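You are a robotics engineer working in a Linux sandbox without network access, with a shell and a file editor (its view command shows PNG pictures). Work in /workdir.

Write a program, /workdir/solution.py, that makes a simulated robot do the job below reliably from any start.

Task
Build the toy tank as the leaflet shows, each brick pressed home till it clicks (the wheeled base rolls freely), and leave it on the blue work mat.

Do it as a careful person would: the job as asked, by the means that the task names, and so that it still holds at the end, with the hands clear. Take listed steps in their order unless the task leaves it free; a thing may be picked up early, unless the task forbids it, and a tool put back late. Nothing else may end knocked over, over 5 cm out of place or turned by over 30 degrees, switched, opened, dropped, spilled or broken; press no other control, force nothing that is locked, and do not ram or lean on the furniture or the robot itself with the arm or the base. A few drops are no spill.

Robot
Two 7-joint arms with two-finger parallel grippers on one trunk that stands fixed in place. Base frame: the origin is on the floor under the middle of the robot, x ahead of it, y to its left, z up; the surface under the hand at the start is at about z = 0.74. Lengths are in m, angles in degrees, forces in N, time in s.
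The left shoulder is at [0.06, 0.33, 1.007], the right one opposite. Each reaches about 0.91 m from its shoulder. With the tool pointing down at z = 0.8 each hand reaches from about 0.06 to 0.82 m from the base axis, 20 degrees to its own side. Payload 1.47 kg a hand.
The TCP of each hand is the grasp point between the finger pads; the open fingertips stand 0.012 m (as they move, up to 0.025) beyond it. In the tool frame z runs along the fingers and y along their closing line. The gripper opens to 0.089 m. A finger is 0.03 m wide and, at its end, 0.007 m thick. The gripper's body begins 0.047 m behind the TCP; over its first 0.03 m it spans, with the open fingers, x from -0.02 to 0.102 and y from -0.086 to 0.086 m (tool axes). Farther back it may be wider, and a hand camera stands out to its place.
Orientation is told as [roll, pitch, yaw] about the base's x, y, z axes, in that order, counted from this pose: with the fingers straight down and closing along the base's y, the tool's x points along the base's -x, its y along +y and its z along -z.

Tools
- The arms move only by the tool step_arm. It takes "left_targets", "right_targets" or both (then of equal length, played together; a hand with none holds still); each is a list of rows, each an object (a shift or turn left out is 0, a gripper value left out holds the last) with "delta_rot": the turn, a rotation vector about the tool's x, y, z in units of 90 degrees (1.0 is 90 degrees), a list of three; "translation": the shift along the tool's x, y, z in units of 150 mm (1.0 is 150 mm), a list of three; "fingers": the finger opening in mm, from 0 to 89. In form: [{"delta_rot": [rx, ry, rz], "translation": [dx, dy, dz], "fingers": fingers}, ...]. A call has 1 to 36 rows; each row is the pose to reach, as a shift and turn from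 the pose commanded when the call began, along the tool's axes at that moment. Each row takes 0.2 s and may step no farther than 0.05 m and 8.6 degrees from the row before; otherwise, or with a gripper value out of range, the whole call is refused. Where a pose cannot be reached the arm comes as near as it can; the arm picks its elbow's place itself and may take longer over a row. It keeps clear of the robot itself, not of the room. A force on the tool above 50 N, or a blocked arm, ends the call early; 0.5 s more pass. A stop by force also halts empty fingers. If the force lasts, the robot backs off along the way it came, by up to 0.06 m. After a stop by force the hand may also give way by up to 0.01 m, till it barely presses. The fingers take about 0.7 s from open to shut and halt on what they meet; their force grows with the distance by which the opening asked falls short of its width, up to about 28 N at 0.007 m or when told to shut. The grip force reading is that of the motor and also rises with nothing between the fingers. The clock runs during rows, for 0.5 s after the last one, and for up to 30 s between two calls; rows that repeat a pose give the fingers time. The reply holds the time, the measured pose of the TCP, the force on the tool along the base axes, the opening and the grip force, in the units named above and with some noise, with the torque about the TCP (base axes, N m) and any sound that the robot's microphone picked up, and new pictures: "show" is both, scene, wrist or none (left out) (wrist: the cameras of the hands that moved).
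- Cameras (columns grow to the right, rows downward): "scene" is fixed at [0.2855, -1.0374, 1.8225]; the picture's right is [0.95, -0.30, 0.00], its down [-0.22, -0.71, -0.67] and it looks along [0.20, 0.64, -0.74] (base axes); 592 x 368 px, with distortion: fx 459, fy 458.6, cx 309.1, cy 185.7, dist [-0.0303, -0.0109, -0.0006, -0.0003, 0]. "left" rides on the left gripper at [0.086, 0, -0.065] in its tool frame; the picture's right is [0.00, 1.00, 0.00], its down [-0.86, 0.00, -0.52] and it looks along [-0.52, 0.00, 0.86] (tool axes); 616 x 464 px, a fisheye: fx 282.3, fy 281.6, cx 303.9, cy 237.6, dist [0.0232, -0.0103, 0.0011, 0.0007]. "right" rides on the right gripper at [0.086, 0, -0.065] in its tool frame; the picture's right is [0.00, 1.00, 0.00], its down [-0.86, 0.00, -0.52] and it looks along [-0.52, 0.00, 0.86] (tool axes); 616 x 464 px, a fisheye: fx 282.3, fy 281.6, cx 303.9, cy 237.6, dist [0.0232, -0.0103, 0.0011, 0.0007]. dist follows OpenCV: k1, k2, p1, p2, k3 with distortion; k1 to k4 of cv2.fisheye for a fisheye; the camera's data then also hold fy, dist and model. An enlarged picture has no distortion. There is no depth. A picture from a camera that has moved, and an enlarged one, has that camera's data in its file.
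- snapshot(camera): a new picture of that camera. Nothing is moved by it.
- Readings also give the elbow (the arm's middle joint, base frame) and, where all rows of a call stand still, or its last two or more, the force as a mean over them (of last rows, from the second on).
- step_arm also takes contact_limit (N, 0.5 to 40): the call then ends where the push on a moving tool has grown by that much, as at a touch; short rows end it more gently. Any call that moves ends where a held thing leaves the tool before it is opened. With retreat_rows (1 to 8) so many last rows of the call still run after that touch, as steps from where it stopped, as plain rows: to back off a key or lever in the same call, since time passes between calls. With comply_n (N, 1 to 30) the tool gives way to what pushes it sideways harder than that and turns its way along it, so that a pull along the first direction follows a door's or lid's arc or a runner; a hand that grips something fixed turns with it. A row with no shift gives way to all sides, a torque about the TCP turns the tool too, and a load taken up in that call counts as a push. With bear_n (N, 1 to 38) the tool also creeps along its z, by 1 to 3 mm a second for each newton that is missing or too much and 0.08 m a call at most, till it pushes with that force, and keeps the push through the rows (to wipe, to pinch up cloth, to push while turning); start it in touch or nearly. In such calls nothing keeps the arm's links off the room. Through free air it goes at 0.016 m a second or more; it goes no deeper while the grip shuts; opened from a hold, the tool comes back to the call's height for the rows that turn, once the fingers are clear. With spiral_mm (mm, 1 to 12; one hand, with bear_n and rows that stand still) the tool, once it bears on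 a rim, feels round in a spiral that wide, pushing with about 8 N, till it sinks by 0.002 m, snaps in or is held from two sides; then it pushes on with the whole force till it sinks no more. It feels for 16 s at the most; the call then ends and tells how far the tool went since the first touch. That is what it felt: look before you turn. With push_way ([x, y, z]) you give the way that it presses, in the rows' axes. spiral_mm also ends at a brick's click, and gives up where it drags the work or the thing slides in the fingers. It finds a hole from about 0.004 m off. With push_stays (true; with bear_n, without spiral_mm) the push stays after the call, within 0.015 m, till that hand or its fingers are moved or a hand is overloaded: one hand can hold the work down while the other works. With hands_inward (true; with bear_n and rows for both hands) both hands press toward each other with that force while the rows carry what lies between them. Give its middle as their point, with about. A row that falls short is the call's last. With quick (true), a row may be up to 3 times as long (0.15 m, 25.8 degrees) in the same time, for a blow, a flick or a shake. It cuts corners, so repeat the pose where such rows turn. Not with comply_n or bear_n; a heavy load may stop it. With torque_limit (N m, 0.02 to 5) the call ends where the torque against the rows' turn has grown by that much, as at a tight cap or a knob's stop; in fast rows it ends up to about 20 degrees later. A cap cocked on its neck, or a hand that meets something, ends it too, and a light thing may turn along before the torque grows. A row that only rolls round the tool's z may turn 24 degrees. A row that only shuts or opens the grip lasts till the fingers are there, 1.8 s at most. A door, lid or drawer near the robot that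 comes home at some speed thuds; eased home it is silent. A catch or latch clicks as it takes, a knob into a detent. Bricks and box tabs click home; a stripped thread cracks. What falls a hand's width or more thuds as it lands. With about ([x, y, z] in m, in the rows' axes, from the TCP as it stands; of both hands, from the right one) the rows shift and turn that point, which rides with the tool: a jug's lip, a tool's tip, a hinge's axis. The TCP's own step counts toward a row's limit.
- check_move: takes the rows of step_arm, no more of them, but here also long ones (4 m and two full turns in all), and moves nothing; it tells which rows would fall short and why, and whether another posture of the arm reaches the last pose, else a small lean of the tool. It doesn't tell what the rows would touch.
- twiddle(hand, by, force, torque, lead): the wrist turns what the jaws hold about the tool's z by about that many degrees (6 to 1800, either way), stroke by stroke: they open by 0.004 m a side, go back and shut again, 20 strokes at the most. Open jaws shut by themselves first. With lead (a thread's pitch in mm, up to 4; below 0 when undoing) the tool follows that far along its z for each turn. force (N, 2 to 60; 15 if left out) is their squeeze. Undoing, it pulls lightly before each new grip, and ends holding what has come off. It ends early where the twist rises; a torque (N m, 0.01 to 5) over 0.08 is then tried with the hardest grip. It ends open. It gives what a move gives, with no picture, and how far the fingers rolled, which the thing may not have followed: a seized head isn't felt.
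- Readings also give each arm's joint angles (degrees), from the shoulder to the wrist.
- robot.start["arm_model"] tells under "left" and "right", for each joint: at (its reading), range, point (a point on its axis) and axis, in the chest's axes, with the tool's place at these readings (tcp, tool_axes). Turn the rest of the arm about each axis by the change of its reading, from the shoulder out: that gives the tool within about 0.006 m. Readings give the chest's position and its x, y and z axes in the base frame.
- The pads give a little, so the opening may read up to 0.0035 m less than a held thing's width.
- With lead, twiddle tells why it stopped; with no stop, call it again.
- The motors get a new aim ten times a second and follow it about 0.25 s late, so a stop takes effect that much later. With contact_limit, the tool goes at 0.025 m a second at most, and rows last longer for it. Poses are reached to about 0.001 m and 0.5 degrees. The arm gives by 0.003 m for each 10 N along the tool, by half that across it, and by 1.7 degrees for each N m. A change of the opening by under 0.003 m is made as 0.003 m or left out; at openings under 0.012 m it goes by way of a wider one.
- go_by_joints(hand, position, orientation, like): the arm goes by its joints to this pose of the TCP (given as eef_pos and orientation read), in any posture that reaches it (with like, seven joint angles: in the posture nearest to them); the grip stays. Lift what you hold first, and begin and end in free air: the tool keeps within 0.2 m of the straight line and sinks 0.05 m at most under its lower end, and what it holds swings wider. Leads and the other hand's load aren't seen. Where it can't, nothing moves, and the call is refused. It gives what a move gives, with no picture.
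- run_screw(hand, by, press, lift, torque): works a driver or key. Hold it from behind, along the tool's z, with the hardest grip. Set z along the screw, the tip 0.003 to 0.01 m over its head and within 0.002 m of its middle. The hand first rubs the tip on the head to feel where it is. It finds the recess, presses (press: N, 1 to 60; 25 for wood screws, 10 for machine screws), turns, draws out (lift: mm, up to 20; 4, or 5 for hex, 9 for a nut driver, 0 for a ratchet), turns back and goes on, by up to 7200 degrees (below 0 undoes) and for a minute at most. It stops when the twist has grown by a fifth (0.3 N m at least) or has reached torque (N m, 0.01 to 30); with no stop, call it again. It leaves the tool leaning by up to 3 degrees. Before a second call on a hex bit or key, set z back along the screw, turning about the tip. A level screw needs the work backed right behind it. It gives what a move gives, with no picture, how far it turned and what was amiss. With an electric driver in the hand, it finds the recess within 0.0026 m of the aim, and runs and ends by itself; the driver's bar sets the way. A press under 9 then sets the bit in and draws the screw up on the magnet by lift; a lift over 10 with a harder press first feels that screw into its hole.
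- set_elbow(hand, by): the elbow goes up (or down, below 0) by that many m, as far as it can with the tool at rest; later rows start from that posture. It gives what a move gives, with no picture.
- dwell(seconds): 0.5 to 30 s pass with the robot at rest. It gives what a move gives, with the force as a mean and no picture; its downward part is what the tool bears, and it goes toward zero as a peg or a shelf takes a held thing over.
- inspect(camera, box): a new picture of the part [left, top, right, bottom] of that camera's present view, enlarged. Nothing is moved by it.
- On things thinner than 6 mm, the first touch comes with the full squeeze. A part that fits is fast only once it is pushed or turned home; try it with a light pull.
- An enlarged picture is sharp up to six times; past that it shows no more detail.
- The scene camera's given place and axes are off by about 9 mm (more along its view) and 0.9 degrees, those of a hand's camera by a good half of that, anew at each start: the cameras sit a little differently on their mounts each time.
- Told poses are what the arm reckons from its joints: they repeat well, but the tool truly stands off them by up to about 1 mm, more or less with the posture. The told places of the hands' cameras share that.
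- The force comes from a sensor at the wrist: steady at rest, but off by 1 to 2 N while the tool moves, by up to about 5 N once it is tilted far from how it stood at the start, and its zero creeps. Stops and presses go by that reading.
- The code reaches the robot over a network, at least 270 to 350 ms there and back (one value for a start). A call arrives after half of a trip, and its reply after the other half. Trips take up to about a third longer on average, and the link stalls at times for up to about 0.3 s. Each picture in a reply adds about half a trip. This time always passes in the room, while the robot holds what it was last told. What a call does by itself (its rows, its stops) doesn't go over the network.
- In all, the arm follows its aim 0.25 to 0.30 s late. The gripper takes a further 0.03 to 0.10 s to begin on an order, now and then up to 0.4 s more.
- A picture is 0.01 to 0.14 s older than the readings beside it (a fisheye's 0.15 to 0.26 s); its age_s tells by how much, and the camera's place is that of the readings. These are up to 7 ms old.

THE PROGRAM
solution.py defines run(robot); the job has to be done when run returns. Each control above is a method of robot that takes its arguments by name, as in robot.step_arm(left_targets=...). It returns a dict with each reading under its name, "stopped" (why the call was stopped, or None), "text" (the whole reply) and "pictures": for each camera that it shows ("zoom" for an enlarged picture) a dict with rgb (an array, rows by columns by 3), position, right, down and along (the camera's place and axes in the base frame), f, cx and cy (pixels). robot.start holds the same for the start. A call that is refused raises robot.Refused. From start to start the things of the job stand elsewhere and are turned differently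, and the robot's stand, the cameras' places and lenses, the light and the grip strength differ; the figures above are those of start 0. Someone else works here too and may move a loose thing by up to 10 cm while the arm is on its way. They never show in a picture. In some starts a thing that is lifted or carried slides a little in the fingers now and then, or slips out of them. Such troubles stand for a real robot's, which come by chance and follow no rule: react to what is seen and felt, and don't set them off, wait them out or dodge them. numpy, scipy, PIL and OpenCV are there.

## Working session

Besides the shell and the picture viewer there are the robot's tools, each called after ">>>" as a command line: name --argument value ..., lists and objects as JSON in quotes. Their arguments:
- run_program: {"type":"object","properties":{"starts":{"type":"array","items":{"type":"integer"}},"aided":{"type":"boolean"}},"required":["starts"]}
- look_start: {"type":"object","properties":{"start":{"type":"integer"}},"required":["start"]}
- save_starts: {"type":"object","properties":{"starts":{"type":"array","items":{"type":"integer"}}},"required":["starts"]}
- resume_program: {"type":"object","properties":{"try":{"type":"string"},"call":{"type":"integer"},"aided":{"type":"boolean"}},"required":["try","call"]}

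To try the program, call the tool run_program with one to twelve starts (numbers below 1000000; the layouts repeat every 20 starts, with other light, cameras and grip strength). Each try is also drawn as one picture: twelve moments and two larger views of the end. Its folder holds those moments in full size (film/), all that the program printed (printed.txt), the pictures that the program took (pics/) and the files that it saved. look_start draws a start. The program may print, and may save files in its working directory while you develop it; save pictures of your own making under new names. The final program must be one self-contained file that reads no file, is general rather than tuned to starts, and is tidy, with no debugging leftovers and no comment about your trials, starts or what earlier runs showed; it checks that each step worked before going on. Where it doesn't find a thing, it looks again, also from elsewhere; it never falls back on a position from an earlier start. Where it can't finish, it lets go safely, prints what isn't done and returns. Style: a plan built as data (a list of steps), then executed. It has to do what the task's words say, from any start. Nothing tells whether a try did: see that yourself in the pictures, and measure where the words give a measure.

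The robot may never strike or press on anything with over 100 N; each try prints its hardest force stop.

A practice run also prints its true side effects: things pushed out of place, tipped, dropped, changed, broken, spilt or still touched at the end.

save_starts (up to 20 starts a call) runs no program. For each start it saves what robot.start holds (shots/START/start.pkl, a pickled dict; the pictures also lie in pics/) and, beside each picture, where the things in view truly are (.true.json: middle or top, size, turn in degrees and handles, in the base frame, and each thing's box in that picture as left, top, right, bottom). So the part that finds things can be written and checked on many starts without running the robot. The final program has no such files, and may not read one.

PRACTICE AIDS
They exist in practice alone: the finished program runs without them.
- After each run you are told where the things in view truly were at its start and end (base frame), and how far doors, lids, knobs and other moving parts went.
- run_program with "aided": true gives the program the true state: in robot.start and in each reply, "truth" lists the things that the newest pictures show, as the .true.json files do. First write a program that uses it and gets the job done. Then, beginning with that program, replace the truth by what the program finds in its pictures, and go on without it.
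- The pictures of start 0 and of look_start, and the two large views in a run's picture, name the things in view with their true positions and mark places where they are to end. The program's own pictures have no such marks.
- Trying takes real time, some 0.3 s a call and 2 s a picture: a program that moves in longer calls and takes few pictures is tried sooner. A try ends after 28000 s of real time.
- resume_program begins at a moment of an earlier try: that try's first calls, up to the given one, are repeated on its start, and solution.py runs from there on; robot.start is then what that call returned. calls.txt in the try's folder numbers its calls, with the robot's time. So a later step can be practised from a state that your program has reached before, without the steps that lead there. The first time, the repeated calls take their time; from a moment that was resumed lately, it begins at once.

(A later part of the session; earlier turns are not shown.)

```bash
cd /workdir && cat src/00*.py src/10_geometry.py src/20_plan.py 2>/dev/null; ls src dev
```

```text
"""Build the toy tank of the leaflet on the blue mat.

The hand cameras find the parts by fitting brick models to enlarged pictures. The left arm brings
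far parts to the right arm, which works through PLAN: it lines each part up by sight, feels it onto
its studs and presses until it clicks. Lengths are in mm, angles in degrees, forces in N.
"""
from copy import copy
from dataclasses import dataclass
from itertools import product

import cv2
import numpy as np
from numpy.linalg import inv, norm
from scipy.optimize import least_squares
from scipy.spatial import ConvexHull, cKDTree
from scipy.spatial.transform import Rotation

# ------------------------------------------------------------------------------------------ poses


def frame(xyz=(0, 0, 0), yaw=0.0, pitch=0.0, roll=0.0):
    pose = np.eye(4)
    pose[:3, :3] = Rotation.from_euler('xyz', [roll, pitch, yaw], degrees=True).as_matrix()
    pose[:3, 3] = xyz
    return pose


def nudge(six):
    """The pose given by a shift and a rotation vector."""
    pose = np.eye(4)
    pose[:3, :3] = Rotation.from_rotvec(np.array(six[3:], float), degrees=True).as_matrix()
    pose[:3, 3] = six[:3]
    return pose


def about(pose, six):
    """The pose shifted along, and turned round its own origin about, the outer frame's axes."""
    pivot = frame(pose[:3, 3])
    return pivot @ nudge(six) @ inv(pivot) @ pose


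def params(pose):
    return np.r_[pose[:3, 3], Rotation.from_matrix(pose[:3, :3]).as_rotvec(degrees=True)]


def apply(pose, points):
    return np.asarray(points, float) @ pose[:3, :3].T + pose[:3, 3]


def shifted(pose, shift):
    pose = pose.copy()
    pose[:len(shift), 3] += shift
    return pose


def raised(pose, height):
    return shifted(pose, (0, 0, height))


def yaw_of(pose):
    return np.degrees(np.arctan2(pose[1, 0] - pose[0, 1], pose[0, 0] + pose[1, 1]))


def tilt_of(pose):
    return np.degrees(np.arccos(np.clip(pose[2, 2], -1, 1)))


def levelled(pose):
    return frame(pose[:3, 3], yaw_of(pose))


def wrap(angle, period=360):
    return (angle + period / 2) % period - period / 2


def grid(xs, ys):
    """All points (x, y, 0), by rows of equal x."""
    return np.stack(np.meshgrid(xs, ys, [0.0], indexing='ij'), -1)[:, :, 0]


# ----------------------------------------------------------------------------------------- shapes

PITCH, LEVEL, PLAY = 16.0, 6.4, 0.2
STUD_HEIGHT, STUD_RADIUS, STUD_BORE = 4.25, 4.7, 2.9
DECK_HEIGHT, MAT_THICKNESS = 32.0, 2.0
CLEAR_EDGE, SHADED_EDGE = 1.0, 0.3


class Shape:
    """A solid made of prisms and cylinders, with points along its edges for fitting to pictures."""

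    def __init__(self):
        self.hulls = []
        self.pieces = []
        self.corners = np.zeros((0, 3))
        self.cylinders = np.zeros((0, 5))
        self.points = np.zeros((0, 3))
        self.tangents = np.zeros((0, 3))
        self.weights = np.zeros(0)

    def _edge(self, points, tangents, weight):
        self.points = np.vstack([self.points, points])
        self.tangents = np.vstack([self.tangents, tangents])
        self.weights = np.r_[self.weights, np.broadcast_to(weight, len(points))]

    def _line(self, a, b):
        a, b = np.array(a, float), np.array(b, float)
        length = norm(b - a)
        count = max(1, int(length / 1.5))
        along = (1 + (np.arange(count) + 0.5) / count * (length - 2)) / length
        self._edge(a + along[:, None] * (b - a), np.tile((b - a) / length, (count, 1)),
                   SHADED_EDGE if a[2] == b[2] == 0 else CLEAR_EDGE)

    def _circle(self, x, y, z, radius, weight):
        turn = np.linspace(0, 2 * np.pi, int(radius * 2.1) * 2, endpoint=False)
        cos, sin = np.cos(turn), np.sin(turn)
        points = np.c_[x + radius * cos, y + radius * sin, z + 0 * turn]
        self._edge(points, np.c_[-sin, cos, 0 * turn], weight)
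        return points

    def prism(self, outline, y0, y1, edges=True):
        corners = np.array([(x, y, z) for x, z in outline for y in (y0, y1)], float)
        self.pieces.append(corners)
        self.corners = np.vstack([self.corners, corners])
        self.hulls.append(np.unique(ConvexHull(corners).equations.round(6), axis=0))
        if edges:
            for (x, z), (x_next, z_next) in zip(outline, outline[1:] + outline[:1]):
                self._line((x, y0, z), (x, y1, z))
                self._line((x, y0, z), (x_next, y0, z_next))
                self._line((x, y1, z), (x_next, y1, z_next))
        return self

    def box(self, x0, x1, y0, y1, z0, z1, edges=True):
        return self.prism([(x0, z0), (x1, z0), (x1, z1), (x0, z1)], y0, y1, edges)

    def cylinder(self, x, y, z, radius, height):
        self.cylinders = np.vstack([self.cylinders, [x, y, z, radius, height]])
        self.pieces.append(np.vstack([self._circle(x, y, z, radius, SHADED_EDGE),
                                      self._circle(x, y, z + height, radius, CLEAR_EDGE)]))
        return self

    def studs(self, columns, rows, z, x0=0.0):
        for x, y, _ in grid(range(columns), range(rows)).reshape(-1, 3):
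            x, y = x0 + (x - (columns - 1) / 2) * PITCH, (y - (rows - 1) / 2) * PITCH
            self.cylinder(x, y, z, STUD_RADIUS, STUD_HEIGHT)
            self._circle(x, y, z + STUD_HEIGHT, STUD_BORE, CLEAR_EDGE)
        return self

    def joined(self, other, pose):
        """This solid together with another, which stands upright at the given pose."""
        both = Shape()
        both.hulls = self.hulls + [hull @ inv(pose) for hull in other.hulls]
        both.pieces = self.pieces + [apply(pose, piece) for piece in other.pieces]
        both.corners = np.vstack([self.corners, apply(pose, other.corners)])
        both.cylinders = np.vstack([self.cylinders, np.c_[apply(pose, other.cylinders[:, :3]),
                                                          other.cylinders[:, 3:]]])
        both._edge(self.points, self.tangents, self.weights)
        both._edge(apply(pose, other.points), other.tangents @ pose[:3, :3].T, other.weights)
        return both

    def outline(self):
        """Points that stand for the solid when clearances are worked out."""
        return np.vstack([self.points[::2], self.corners])

    def hides(self, points, eye):
        """Which of the points this solid hides from the eye."""
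        rays = eye - points
        reach = norm(rays, axis=1)
        rays /= reach[:, None]
        hidden = np.zeros(len(points), bool)
        with np.errstate(all='ignore'):
            for hull in self.hulls:
                rate = rays @ hull[:, :3].T + 1e-9
                cross = -(points @ hull[:, :3].T + hull[:, 3] + 0.02) / rate
                enter = np.where(rate < 0, cross, 0).max(1, initial=0)
                leave = np.minimum(np.where(rate > 0, cross, np.inf).min(1), reach)
                hidden |= leave - enter > 0.25
            left = np.flatnonzero(~hidden)
            if len(self.cylinders):
                x, y, z, radius, height = self.cylinders.T.astype(np.float32)
                (px, py, pz), (rx, ry, rz) = (v[left].T[..., None].astype(np.float32) for v in (points, rays))
                a = rx ** 2 + ry ** 2 + 1e-9
                b = (px - x) * rx + (py - y) * ry
                root = np.sqrt(b * b - a * ((px - x) ** 2 + (py - y) ** 2 - (radius - 0.02) ** 2))
                foot, top = (z + 0.02 - pz) / rz, (z + height - 0.02 - pz) / rz
                enter = np.maximum(np.maximum((-b - root) / a, np.minimum(foot, top)), 0)
                leave = np.minimum((root - b) / a, np.maximum(foot, top))
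                hidden[left] = (leave - enter > 0.25).any(1)
        return hidden

    def seen_from(self, eye):
        """The edge points in sight, the cylinders' flanks among them, with tangents and weights."""
        points = [self.points]
        for x, y, z, radius, height in self.cylinders:
            away = np.hypot(eye[0] - x, eye[1] - y)
            if away > 2 * radius:
                turns = np.arctan2(eye[1] - y, eye[0] - x) + np.array([-1, 1]) * np.arccos(radius / away)
                points.append([(x + radius * np.cos(turn), y + radius * np.sin(turn), z + up)
                               for turn in turns for up in np.arange(1.3, height - 1, 1.5)])
        points = np.vstack(points)
        flanks = len(points) - len(self.points)
        tangents = np.vstack([self.tangents, np.tile((0, 0, 1.0), (flanks, 1))])
        weights = np.r_[self.weights, np.full(flanks, CLEAR_EDGE)]
        seen = ~self.hides(points, eye)
        return points[seen], tangents[seen], weights[seen]


class MatCorner(Shape):
    """Two sides of the mat. Their upper edge shows from within, and their lower edge from without."""

    def seen_from(self, eye):
        tangents = np.repeat(np.eye(3)[:2], 100, axis=0)
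        points = tangents * np.tile(np.linspace(8, 200, 100), 2)[:, None]
        points[:, 2] = MAT_THICKNESS * (tangents[:, 1::-1] @ eye[:2] > 0)
        return points, tangents, np.full(len(points), CLEAR_EDGE)


def half(studs):
    return studs * PITCH / 2 - PLAY


def brick(columns, rows, levels):
    a, b = half(columns), half(rows)
    return Shape().box(-a, a, -b, b, 0, levels * LEVEL).studs(columns, rows, levels * LEVEL)


def round_brick(columns, rows, levels):
    return Shape().cylinder(0, 0, 0, half(columns), levels * LEVEL).studs(columns, rows, levels * LEVEL)


def sloped_brick(columns, rows, levels):
    a, b, top = half(columns), half(rows), levels * LEVEL
    return Shape().prism([(-a, 0), (a, 0), (a, 7.5), (0, top), (-a, top)], -b, b).studs(1, rows, top, -PITCH / 2)


def wheeled_base(columns, rows, levels):
    a, b, top = half(columns), half(rows), levels * LEVEL
    shape = Shape().box(-a, a, -b, b, top - 9.6, top).studs(columns, rows, top)
    for x in (-48, 0, 48):
        tyre = [(x + 14 * np.cos(turn), 14 + 14 * np.sin(turn)) for turn in np.arange(16) * np.pi / 8]
        shape.prism(tyre, -45, -33, edges=False).prism(tyre, 33, 45, edges=False)
    return shape


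class Kind:
    """A kind of part. Its x runs along the tank, and its origin is the middle of its underside."""

    def __init__(self, name, colour, form, columns, rows, levels):
        self.name, self.colour, self.model = name, colour, (form, columns, rows, levels)
        self.shape = form(columns, rows, levels)
        self.half = np.array([half(columns), half(rows)])
        self.height = levels * LEVEL
        self.round = form is round_brick
        self.peg = columns == rows == 1
        self.period = 360 if form is sloped_brick else 15 if self.peg else 90 if self.round else 180
        a, b = self.half * (0.7 if self.round else 1) - 1.5
        self.footprint = grid(np.linspace(-a, a, columns + 1), np.linspace(-b, b, rows + 1)).reshape(-1, 3)


# ------------------------------------------------------------------------------------------- plan

BASE = Kind('wheeled base', 'dark', wheeled_base, 8, 4, 5)
BLACK_PLATE = Kind('black 2x6 plate', 'dark', brick, 2, 6, 1)
GREEN_BRICK = Kind('green 2x6 brick', 'green', brick, 6, 2, 3)
GREEN_SLOPE = Kind('green slope', 'green', sloped_brick, 2, 4, 3)
YELLOW_PEG = Kind('yellow round brick', 'yellow', round_brick, 1, 1, 3)
GREY_PEG = Kind('grey round brick', 'grey', round_brick, 1, 1, 3)
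BLACK_PEG = Kind('black round brick', 'black', round_brick, 1, 1, 3)
BEIGE_PLATE = Kind('beige 2x4 plate', 'beige', brick, 2, 4, 1)
LIME_SLOPE = Kind('light green slope', 'lime', sloped_brick, 2, 4, 3)
LIME_BRICK = Kind('light green 2x4 brick', 'lime', brick, 2, 4, 3)
BARREL = Kind('dark grey 1x8 brick', 'dark', brick, 8, 1, 3)
BROWN_DRUM = Kind('brown round brick', 'brown', round_brick, 2, 2, 3)
LIME_BAR = Kind('light green 1x3 brick', 'lime', brick, 3, 1, 3)
GREEN_PLATE = Kind('green 2x3 plate', 'green', brick, 3, 2, 1)
BEIGE_DISC = Kind('beige round plate', 'beige', round_brick, 2, 2, 1)


@dataclass(frozen=True)
class Step:
    panel: int                  # the leaflet's picture
    kind: Kind
    at: tuple                   # the part's middle, in studs from the tank's rear right corner
    level: int                  # plate heights over the deck
    studs: int                  # how many studs it goes onto
    across: str                 # the tank's axis along which the fingers close
    offset: float = 0.0         # the fingers' middle from the part's, along the other axis
    tips: float = 5.5           # the fingertips' height over the part's underside
    side: tuple = (0, 0)        # the free side to come from, where the part goes against another
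    ledge: bool = False         # whether the part behind it offers a rim, one plate high, to get caught on

    @property
    def slot(self):
        """The part's pose in the tank's frame."""
        return frame(((self.at[0] - 4) * PITCH, (self.at[1] - 3) * PITCH, DECK_HEIGHT + self.level * LEVEL))

    @property
    def rests(self):
        """The heights at which the part may rest while it is not lined up."""
        return (STUD_HEIGHT, LEVEL) if self.ledge else (STUD_HEIGHT,)

    @property
    def force(self):
        """A push that is enough to send the part home."""
        return 5.0 + 3.0 * self.studs


PLAN = [
    Step(2, BLACK_PLATE, (4, 3), 0, 8, 'x', tips=2.5),
    Step(2, BLACK_PLATE, (1, 3), 0, 8, 'x', tips=2.5),
    Step(2, BLACK_PLATE, (7, 3), 0, 8, 'x', tips=2.5),
    Step(3, GREEN_BRICK, (3, 1), 1, 8, 'y', offset=-6),
    Step(3, GREEN_BRICK, (3, 5), 1, 8, 'y', offset=-6),
    Step(4, GREEN_SLOPE, (7, 3), 1, 8, 'y', offset=2.5, side=(1, 0)),
    Step(4, YELLOW_PEG, (7.5, 0.5), 1, 1, 'x', offset=-10, side=(0, -1)),
    Step(4, YELLOW_PEG, (7.5, 5.5), 1, 1, 'x', offset=10, side=(0, 1)),
    Step(5, GREY_PEG, (6.5, 2.5), 4, 1, 'x'),
    Step(5, BEIGE_PLATE, (1, 3), 4, 4, 'x', tips=1.0),
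    Step(6, LIME_SLOPE, (5, 3), 4, 4, 'y', offset=-4, side=(-1, 0)),
    Step(6, LIME_BRICK, (3, 3), 4, 4, 'y', side=(-1, 0), ledge=True),
    Step(7, BROWN_DRUM, (1, 3), 5, 4, 'y', offset=-3, side=(-1, 0)),
    Step(7, BARREL, (6, 2.5), 7, 4, 'y', offset=-28, ledge=True),
    Step(8, BLACK_PEG, (2.5, 1.5), 7, 1, 'x', offset=-10, side=(0, -1)),
    Step(8, LIME_BAR, (3.5, 3.5), 7, 3, 'x', offset=10, tips=12.0, side=(0, 1)),
    Step(9, GREEN_PLATE, (3.5, 3), 10, 6, 'y', offset=7, tips=1.0),
    Step(9, BLACK_PEG, (2.5, 1.5), 10, 1, 'x', offset=-10, side=(0, -1)),
    Step(10, BEIGE_DISC, (4, 3), 11, 4, 'y', offset=3, tips=1.0),
]


def tank_after(steps):
    """The tank as it stands after these steps."""
    tank = copy(BASE)
    tank.name, tank.colour, tank.model, tank.period = 'tank', None, None, 360
    for step in steps:
        tank.shape = tank.shape.joined(step.kind.shape, step.slot)
    return tank


class Trouble(Exception):
    """A step didn't work; it is tried again after a fresh look at the place, if one is given."""

    def __init__(self, what, place=None):
        super().__init__(what)
        self.place = place


@dataclass(eq=False)
class Thing:
    kind: Kind
    pose: np.ndarray

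    @property
    def shape(self):
        return self.kind.shape

    @property
    def xy(self):
        return self.pose[:2, 3]

    def outline(self):
        return apply(self.pose, self.shape.outline())
dev:
arm.py
base.py
build.py
cmp.py
colours.py
debug.py
ed.py
fk.py
geo.py
lg.sh
mk.sh
mont.py
off.py
plan_sim.py
raw.py
sum.sh
t_bear.py
t_elbow.py
t_first.py
t_go.py
t_spiral.py
t_survey.py
t_vern.py
tries.py

src:
10_geometry.py
20_plan.py
30_vision.py
35_identify.py
40_arm.py
50_table.py
60_setup.py
70_handling.py
80_build.py
```

```bash
cd /workdir && cat src/30_vision.py src/35_identify.py
```

```text
# ----------------------------------------------------------------------------------------- vision

ON_TABLE = (9, 9, 0.5, 0.3, 0.3, 5)
FIT_RANGES = (2, 1.2, 0.7, 0.5)
GOOD_FIT, FAIR_FIT = 0.6, 0.4


def disc(size):
    return cv2.getStructuringElement(cv2.MORPH_ELLIPSE, (size, size))


def sample(image, pixels, method=cv2.INTER_LINEAR):
    pixels = pixels.astype(np.float32)
    return cv2.remap(image, pixels[..., 0], pixels[..., 1], method)


def bluish(colours):
    return colours[..., 2] > 1.45 * colours[..., 0]


def gradients(rgb, blur):
    image = cv2.GaussianBlur(np.log(rgb.astype(np.float32) + 18), (0, 0), blur)
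    return cv2.Sobel(image, cv2.CV_32F, 1, 0) / 8, cv2.Sobel(image, cv2.CV_32F, 0, 1) / 8


class Closeup:
    """An enlarged picture of a hand camera. Blockers are (pose, shape) pairs that may hide edges."""

    def __init__(self, picture, hand, camera, fingers):
        self.rgb, self.focal = picture['rgb'], picture['f']
        self.centre = np.array([picture['cx'], picture['cy']])
        self.hand, self.camera, self.fingers = hand, camera, fingers
        self.smooth = cv2.GaussianBlur(self.rgb.astype(np.float32), (0, 0), 1.0)
        self.tensor = None

    def pixels(self, points):
        """Projects points given in the camera's frame."""
        return self.centre + self.focal * points[..., :2] / points[..., 2:]

    def project(self, pose, points):
        return self.pixels(apply(inv(self.camera) @ pose, points))

    def scale(self, pose):
        """Pixels per mm at this place."""
        return self.focal / apply(inv(self.camera), pose[:3, 3])[2]

    def edges(self, pose, shape, blockers=()):
        """The edge points in sight, with their pixels, normals and weights."""
        eye = self.camera[:3, 3]
        points, tangents, weights = shape.seen_from(apply(inv(pose), eye))
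        pixels = self.project(pose, points)
        along = self.project(pose, points + 0.1 * tangents) - pixels
        length = norm(along, axis=1)
        seen = (pixels > 6).all(1) & (pixels < np.array(self.rgb.shape[1::-1]) - 7).all(1) & (length > 1e-3)
        for place, blocker in [(self.hand, self.fingers), *blockers]:
            seen[seen] = ~blocker.hides(apply(inv(place) @ pose, points[seen]), apply(inv(place), eye))
        normals = np.c_[-along[seen, 1], along[seen, 0]] / length[seen, None]
        return points[seen], pixels[seen], normals, weights[seen]

    def match(self, pixels, normals, reach):
        """How far along its normal each point's nearest clear edge lies, and how sure that is."""
        steps = np.arange(-reach - 2, reach + 3)
        line = pixels[:, None] + steps[None, :, None] * normals[:, None]
        across = np.c_[normals[:, 1], -normals[:, 0]][:, None]
        profile = np.mean([sample(self.smooth, line + side * across) for side in (-1.5, 0, 1.5)], 0)
        slope = norm(profile[:, 2:] - profile[:, :-2], axis=2) / 2
        inner, steps = slope[:, 1:-1], steps[2:-2]
        peaks = (inner >= slope[:, :-2]) & (inner > slope[:, 2:])
        merit = peaks * np.sqrt(inner) * np.exp(-0.5 * (steps / (0.7 * reach)) ** 2)
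        rows, best = np.arange(len(pixels)), merit.argmax(1)
        before, peak, after = (slope[rows, best + i] for i in range(3))
        offsets = steps[best] + np.clip((before - after) / np.minimum(2 * (before - 2 * peak + after), -1e-6), -1, 1)
        sure = np.clip((peak - 0.8) / (1.5 + 0.03 * profile.mean((1, 2))), 0, 1)
        return offsets, sure * peaks.any(1)

    def support(self, pose, shape, shifts, blockers=()):
        """How well the picture bears out the shape at each shift (0 to 1), and how much of it shows."""
        if self.tensor is None:
            scale = self.scale(pose)
            gx, gy = (g * scale for g in gradients(self.rgb, max(1.0, 0.45 * scale)))
            self.tensor = np.dstack([(gx * gx).sum(2), 2 * (gx * gy).sum(2), (gy * gy).sum(2)])
        points, _, normals, weights = self.edges(pose, shape, blockers)
        if len(points) < 10:
            return np.zeros(len(shifts)), 0.0
        some = np.random.RandomState(0).permutation(len(points))[:300]
        near = apply(inv(self.camera) @ pose, points[some]).astype(np.float32)
        moves = (shifts @ self.camera[:3, :3]).astype(np.float32)
        nx, ny = normals[some].T.astype(np.float32)
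        tensor = sample(self.tensor, self.pixels(near[None] + moves[:, None]), cv2.INTER_NEAREST)
        edge = np.sqrt(np.maximum((tensor * np.c_[nx * nx, nx * ny, ny * ny]).sum(2), 0))
        return (edge / (edge + 0.3)) @ weights[some] / weights[some].sum(), weights.sum()

    def search(self, poses, shape, shifts, blockers=()):
        """The best of these poses and shifts."""
        scores = np.array([self.support(pose, shape, shifts, blockers)[0] for pose in poses])
        pose, shift = np.unravel_index(scores.argmax(), scores.shape)
        return shifted(poses[pose], shifts[shift])

    def refine(self, pose, shape, prior=ON_TABLE, blockers=()):
        """The pose nearby that fits best, and the share of its edges that were found."""
        camera = self.camera
        change, share = adjust([(self, shape, blockers, lambda x: (camera, pose @ nudge(x)))], prior)
        return pose @ nudge(change), share

    def locate(self, pose, shape, span, turns=(0,), prior=ON_TABLE, blockers=()):
        """Fits a shape that lies within span of the pose, turned by about one of the turns."""
        steps = np.arange(-span, span + 0.01, 1.0)
        poses = [pose @ frame(yaw=turn) for turn in turns]
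        pose = self.search(poses, shape, grid(steps, steps).reshape(-1, 3), blockers)
        return self.refine(pose, shape, prior, blockers)

    def silhouette(self, pose, shape):
        mask = np.zeros(self.rgb.shape[:2], np.uint8)
        for piece in shape.pieces:
            cv2.fillConvexPoly(mask, cv2.convexHull(self.project(pose, piece).round().astype(np.int32)), 1)
        return mask

    def headings(self, middle, radius):
        """The two directions on the table, modulo a right angle, that most edges follow."""
        steps = np.arange(-radius, radius, 0.4)
        pixels = self.project(frame(middle), grid(steps, steps))
        inside = cv2.erode(sample(np.ones(self.rgb.shape[:2], np.uint8), pixels), disc(13))
        gy, gx = gradients(sample(self.rgb, pixels), 1.5)
        doubled = (gx * gx - gy * gy).sum(2) + 2j * (gx * gy).sum(2)
        strength = np.abs(doubled) ** 0.5 * inside
        votes = np.bincount((np.degrees(np.angle(doubled)) / 2).round().astype(int).ravel() % 90,
                            (strength ** 2 / (strength ** 2 + 0.05 ** 2)).ravel(), 90)
        votes = sum(np.roll(votes, i) * (3 - abs(i)) for i in range(-2, 3))
        first = votes.argmax()
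        return first, np.where(np.abs(wrap(np.arange(90) - first, 90)) > 5, votes, 0).argmax()


def adjust(sights, prior, ranges=FIT_RANGES):
    """Fits unknowns x, 0 within about prior, to the edges in some close-ups.

    Each sight is (close-up, shape, blockers, x -> (camera's pose, shape's pose)).
    Returns x and the share of the edges that were found where they belong.
    """
    prior = np.array(prior, float)
    x = np.zeros(len(prior))
    for reach in ranges:
        matches, sure, spread, total = [], [], [], 0.0
        for view, shape, blockers, poses in sights:
            view.camera, pose = poses(x)
            points, pixels, normals, weights = view.edges(pose, shape, blockers)
            if len(points) < 10:
                return x, 0.0
            steps = max(2, round(reach * view.scale(pose)))
            offsets, found = view.match(pixels, normals, steps)
            matches.append((view, poses, points, normals, (pixels * normals).sum(1) + offsets))
            sure.append(found * weights)
            spread.append(np.full(len(points), max(0.8, 0.35 * steps)))
            total += weights.sum()
        sure, spread = np.concatenate(sure), np.concatenate(spread)
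        misses = edge_misses(matches, x)
        slopes = np.stack([(edge_misses(matches, x + 0.01 * unit) - misses) / 0.01 for unit in np.eye(len(x))], 1)
        step = np.zeros(len(x))
        for _ in range(6):
            trust = 0.1 * sure / (1 + ((misses + slopes @ step) / spread) ** 2) ** 2
            step = -np.linalg.solve(slopes.T @ (trust[:, None] * slopes) + np.diag(prior ** -2),
                                    slopes.T @ (trust * misses) + x / prior ** 2)
        x = x + step
    return x, sure[np.abs(edge_misses(matches, x)) < 1.5].sum() / total


def edge_misses(matches, x):
    misses = []
    for view, poses, points, normals, targets in matches:
        camera, pose = poses(x)
        misses.append((view.pixels(apply(inv(camera) @ pose, points)) * normals).sum(1) - targets)
    return np.concatenate(misses)


def fisheye(lens, points):
    """Pixels of a hand camera's plain picture for points in its frame."""
    off_axis = np.hypot(points[..., 0], points[..., 1]) + 1e-9
    angle = np.arctan2(off_axis, points[..., 2])
    angle = angle * (1 + sum(k * angle ** (2 * i + 2) for i, k in enumerate(lens['dist'])))
    return (lens['cx'], lens['cy']) + (lens['f'], lens['fy']) * points[..., :2] * (angle / off_axis)[..., None]


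class WideView(Closeup):
    """A hand camera's plain picture, without the rows that the gripper fills."""

    def __init__(self, picture, hand, camera, fingers):
        super().__init__({**picture, 'rgb': picture['rgb'][:int(picture['cy'] + 0.2 * picture['f'])]}, hand, camera, fingers)
        self.lens = picture

    def pixels(self, points):
        return fisheye(self.lens, points)


class Overview:
    """A hand camera's plain picture as a map of the table: what is bare top, mat, or something else."""

    CELL = 1.5

    def __init__(self, picture, camera, table_height):
        rgb = picture['rgb']
        self.eye = camera[:3, 3]
        steps = np.arange(-480, 480, self.CELL)
        self.points = grid(steps, steps) + (*self.eye[:2], table_height)
        pixels = fisheye(picture, apply(inv(camera), self.points))
        in_front = (norm(pixels - (picture['cx'], picture['cy']), axis=2) < 0.98 * picture['f']) & (pixels[..., 1] > 2)
        self.seen = in_front & (pixels[..., 1] < picture['cy'] + 0.2 * picture['f'])
        gx, gy = gradients(rgb, 1.0)
        rough = np.sqrt((gx * gx + gy * gy).mean(2))
        self.rough = sample(rough, pixels)
        limit = max(0.014, 3.5 * np.median(self.rough[self.seen]))
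        smooth = cv2.morphologyEx((rough < limit).astype(np.uint8), cv2.MORPH_OPEN, disc(3))
        smooth = sample(smooth, pixels, cv2.INTER_NEAREST) * self.seen
        _, labels, stats, _ = cv2.connectedComponentsWithStats(smooth, connectivity=4)
        self.colours = sample(rgb, pixels).astype(float) + 1
        self.mat, self.top, self.white = np.zeros_like(self.seen), np.zeros_like(self.seen), None
        near = norm(self.points[..., :2] - self.eye[:2], axis=2) < 260
        regions = [labels == i for i in np.flatnonzero(stats[:, 4] * self.CELL ** 2 > 2000) if i]
        regions = [(region, np.median(self.colours[region], 0)) for region in regions]
        for region, colour in sorted(regions, key=lambda item: -(item[0] & near).sum() * item[1].mean()):
            if bluish(colour):
                self.mat |= region
            elif self.white is None:
                self.top, self.white = region, colour
            elif self.joins_top(region, colour):
                self.top |= region
        self.covered = cv2.morphologyEx((~self.top & ~self.mat).astype(np.uint8), cv2.MORPH_OPEN, disc(9)) > 0
        well_seen = self.seen & (norm(self.points[..., :2] - self.eye[:2], axis=2) < 370)
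        self.inside = cv2.distanceTransform(well_seen.astype(np.uint8), cv2.DIST_L2, 5) * self.CELL

    def joins_top(self, region, colour):
        """Whether this smooth region is more of the table's top, cut off by the mat or by parts."""
        ratio = np.log(colour / self.white)
        return np.ptp(ratio) < 0.12 and ratio.mean() > -0.45 and (region & self.hull()).sum() > 0.3 * region.sum()

    def hull(self):
        mask = (self.top | self.mat).astype(np.uint8)
        if mask.any():
            cv2.fillConvexPoly(mask, cv2.convexHull(cv2.findNonZero(mask)), 1)
        return mask > 0

    def cells(self, points):
        return ((points[..., 1::-1] - self.points[0, 0, 1::-1]) / self.CELL)

    def shows_whole(self, thing):
        inside = self.inside[self.shadow(thing.outline()) > 0]
        return inside.size > 0 and inside.min() > 14

    def solid(self, blob):
        """Whether a patch is more than a shadow: it has sharp edges, and is not as blue as the mat."""
        core = cv2.erode(blob.astype(np.uint8), disc(5)) > 0
        return np.percentile(self.rough[core], 70) > 0.03 and bluish(self.colours[core]).mean() < 0.6

    def shadow(self, points):
        """The map cells that a convex solid through these points hides."""
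        drop = (self.eye[2] - self.points[0, 0, 2]) / np.maximum(self.eye[2] - points[:, 2:], 20)
        mask = np.zeros(self.seen.shape, np.uint8)
        cells = self.cells(self.eye + (points - self.eye) * drop)
        cv2.fillConvexPoly(mask, cv2.convexHull(cells.round().astype(np.int32)), 1)
        return mask


# ------------------------------------------------------------------------------------ recognition

TABLE_ALBEDO = (0.68, 0.58, 0.38)
COLOURS = {             # the least and most red share, green share, and lightness of the darkest spots
    'green': ((0, 0.5, 0), (0.28, 1, 1)),
    'lime': ((0.28, 0.43, 0.005), (0.52, 0.7, 1)),
    'yellow': ((0.53, 0, 0.006), (1, 0.43, 1)),
    'brown': ((0.48, 0, 0), (0.75, 0.33, 0.02)),
    'beige': ((0.455, 0.28, 0.015), (0.63, 0.42, 1)),
    'grey': ((0, 0, 0.007), (0.52, 0.43, 1)),
    'black': ((0, 0, 0), (0.52, 0.43, 0.007)),
    'dark': ((0, 0, 0), (0.49, 0.43, 0.06)),
}


def colours_of(view, pose, shape, white, blockers=()):
    """The colours that a part may have, judged by its darker half, which has no glare."""
    mask = view.silhouette(pose, shape)
    eye = view.camera[:3, 3]
    mask[view.silhouette(view.hand, view.fingers) > 0] = 0
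    for place, blocker in blockers:
        if norm(place[:2, 3] - eye[:2]) < norm(pose[:2, 3] - eye[:2]):
            mask[view.silhouette(place, blocker) > 0] = 0
    pixels = view.smooth[cv2.erode(mask, disc(2 * int(view.scale(pose)) + 1)) > 0]
    if len(pixels) < 30:
        return []
    light = (pixels / white) ** 2.2 * TABLE_ALBEDO
    level = light.mean(1)
    darker = light[level <= np.median(level)].mean(0) + 0.002
    traits = np.r_[darker[:2] / darker.sum(), np.percentile(level, 3)]
    dbg_log('      colour', traits.round(3).tolist())  # DBG
    return [name for name, (least, most) in COLOURS.items() if (least <= traits).all() and (traits < most).all()]


def guesses_for(kinds, view, overview, blob, ground, blockers):
    """The likeliest pose of each form of part within a blob of the overview, the best first."""
    centres = overview.points[blob][::1 + blob.sum() // 15000]
    middle = np.r_[centres[:, :2].mean(0), ground(centres.mean(0))]
    shifts = (centres - middle) * (1, 1, 0)
    headings = view.headings(middle, norm(shifts, axis=1).max() + 8)
    room = cv2.dilate(overview.covered.astype(np.uint8), disc(5))
    guesses = []
    for kind in sorted({kind.model: kind for kind in kinds}.values(), key=lambda kind: -len(kind.shape.points)):
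        if guesses and len(kind.shape.points) < 2 * max(guess[0] for guess in guesses):
            break
        turns = np.add.outer(headings, range(0, kind.period, 90)).ravel()
        found = []
        for turn in range(0, kind.period, 15 if kind.peg else 10) if kind.round else turns:
            pose = frame(middle, turn)
            cells = overview.cells(apply(pose, kind.footprint) + shifts[:, None])
            fitting = shifts[sample(room, cells, cv2.INTER_NEAREST).all(1)]
            if len(fitting):
                scores, shown = view.support(pose, kind.shape, fitting, blockers)
                found.append(((scores.max() - 0.2) * shown, kind, shifted(pose, fitting[scores.argmax()])))
        guesses += sorted(found, key=lambda guess: -guess[0])[:1]
    return [guess[1:] for guess in sorted(guesses, key=lambda guess: -guess[0])]


def identify(kinds, view, overview, blob, ground, blockers):
    """The part that explains most of a blob of the overview, or None."""
    best, merit = None, 0
    for form, pose in guesses_for(kinds, view, overview, blob, ground, blockers)[:5]:
        pose[2, 3] = ground(pose[:2, 3])
        pose, share = view.refine(pose, form.shape, (9, 9, 0.8, 0.7, 0.7, 5), blockers)
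        shown = view.edges(pose, form.shape, blockers)[3].sum()
        dbg_log('    guess', DBG['n'], form.name, pose[:3, 3], 'share %.2f shown %.0f' % (share, shown))  # DBG
        if share > GOOD_FIT and (share - 0.45) * shown > merit:
            colours = colours_of(view, pose, form.shape, overview.white, blockers)
            for kind in kinds:
                if kind.model == form.model and kind.colour in [*colours, None]:
                    best, merit = Thing(kind, pose), (share - 0.45) * shown
    return best
```

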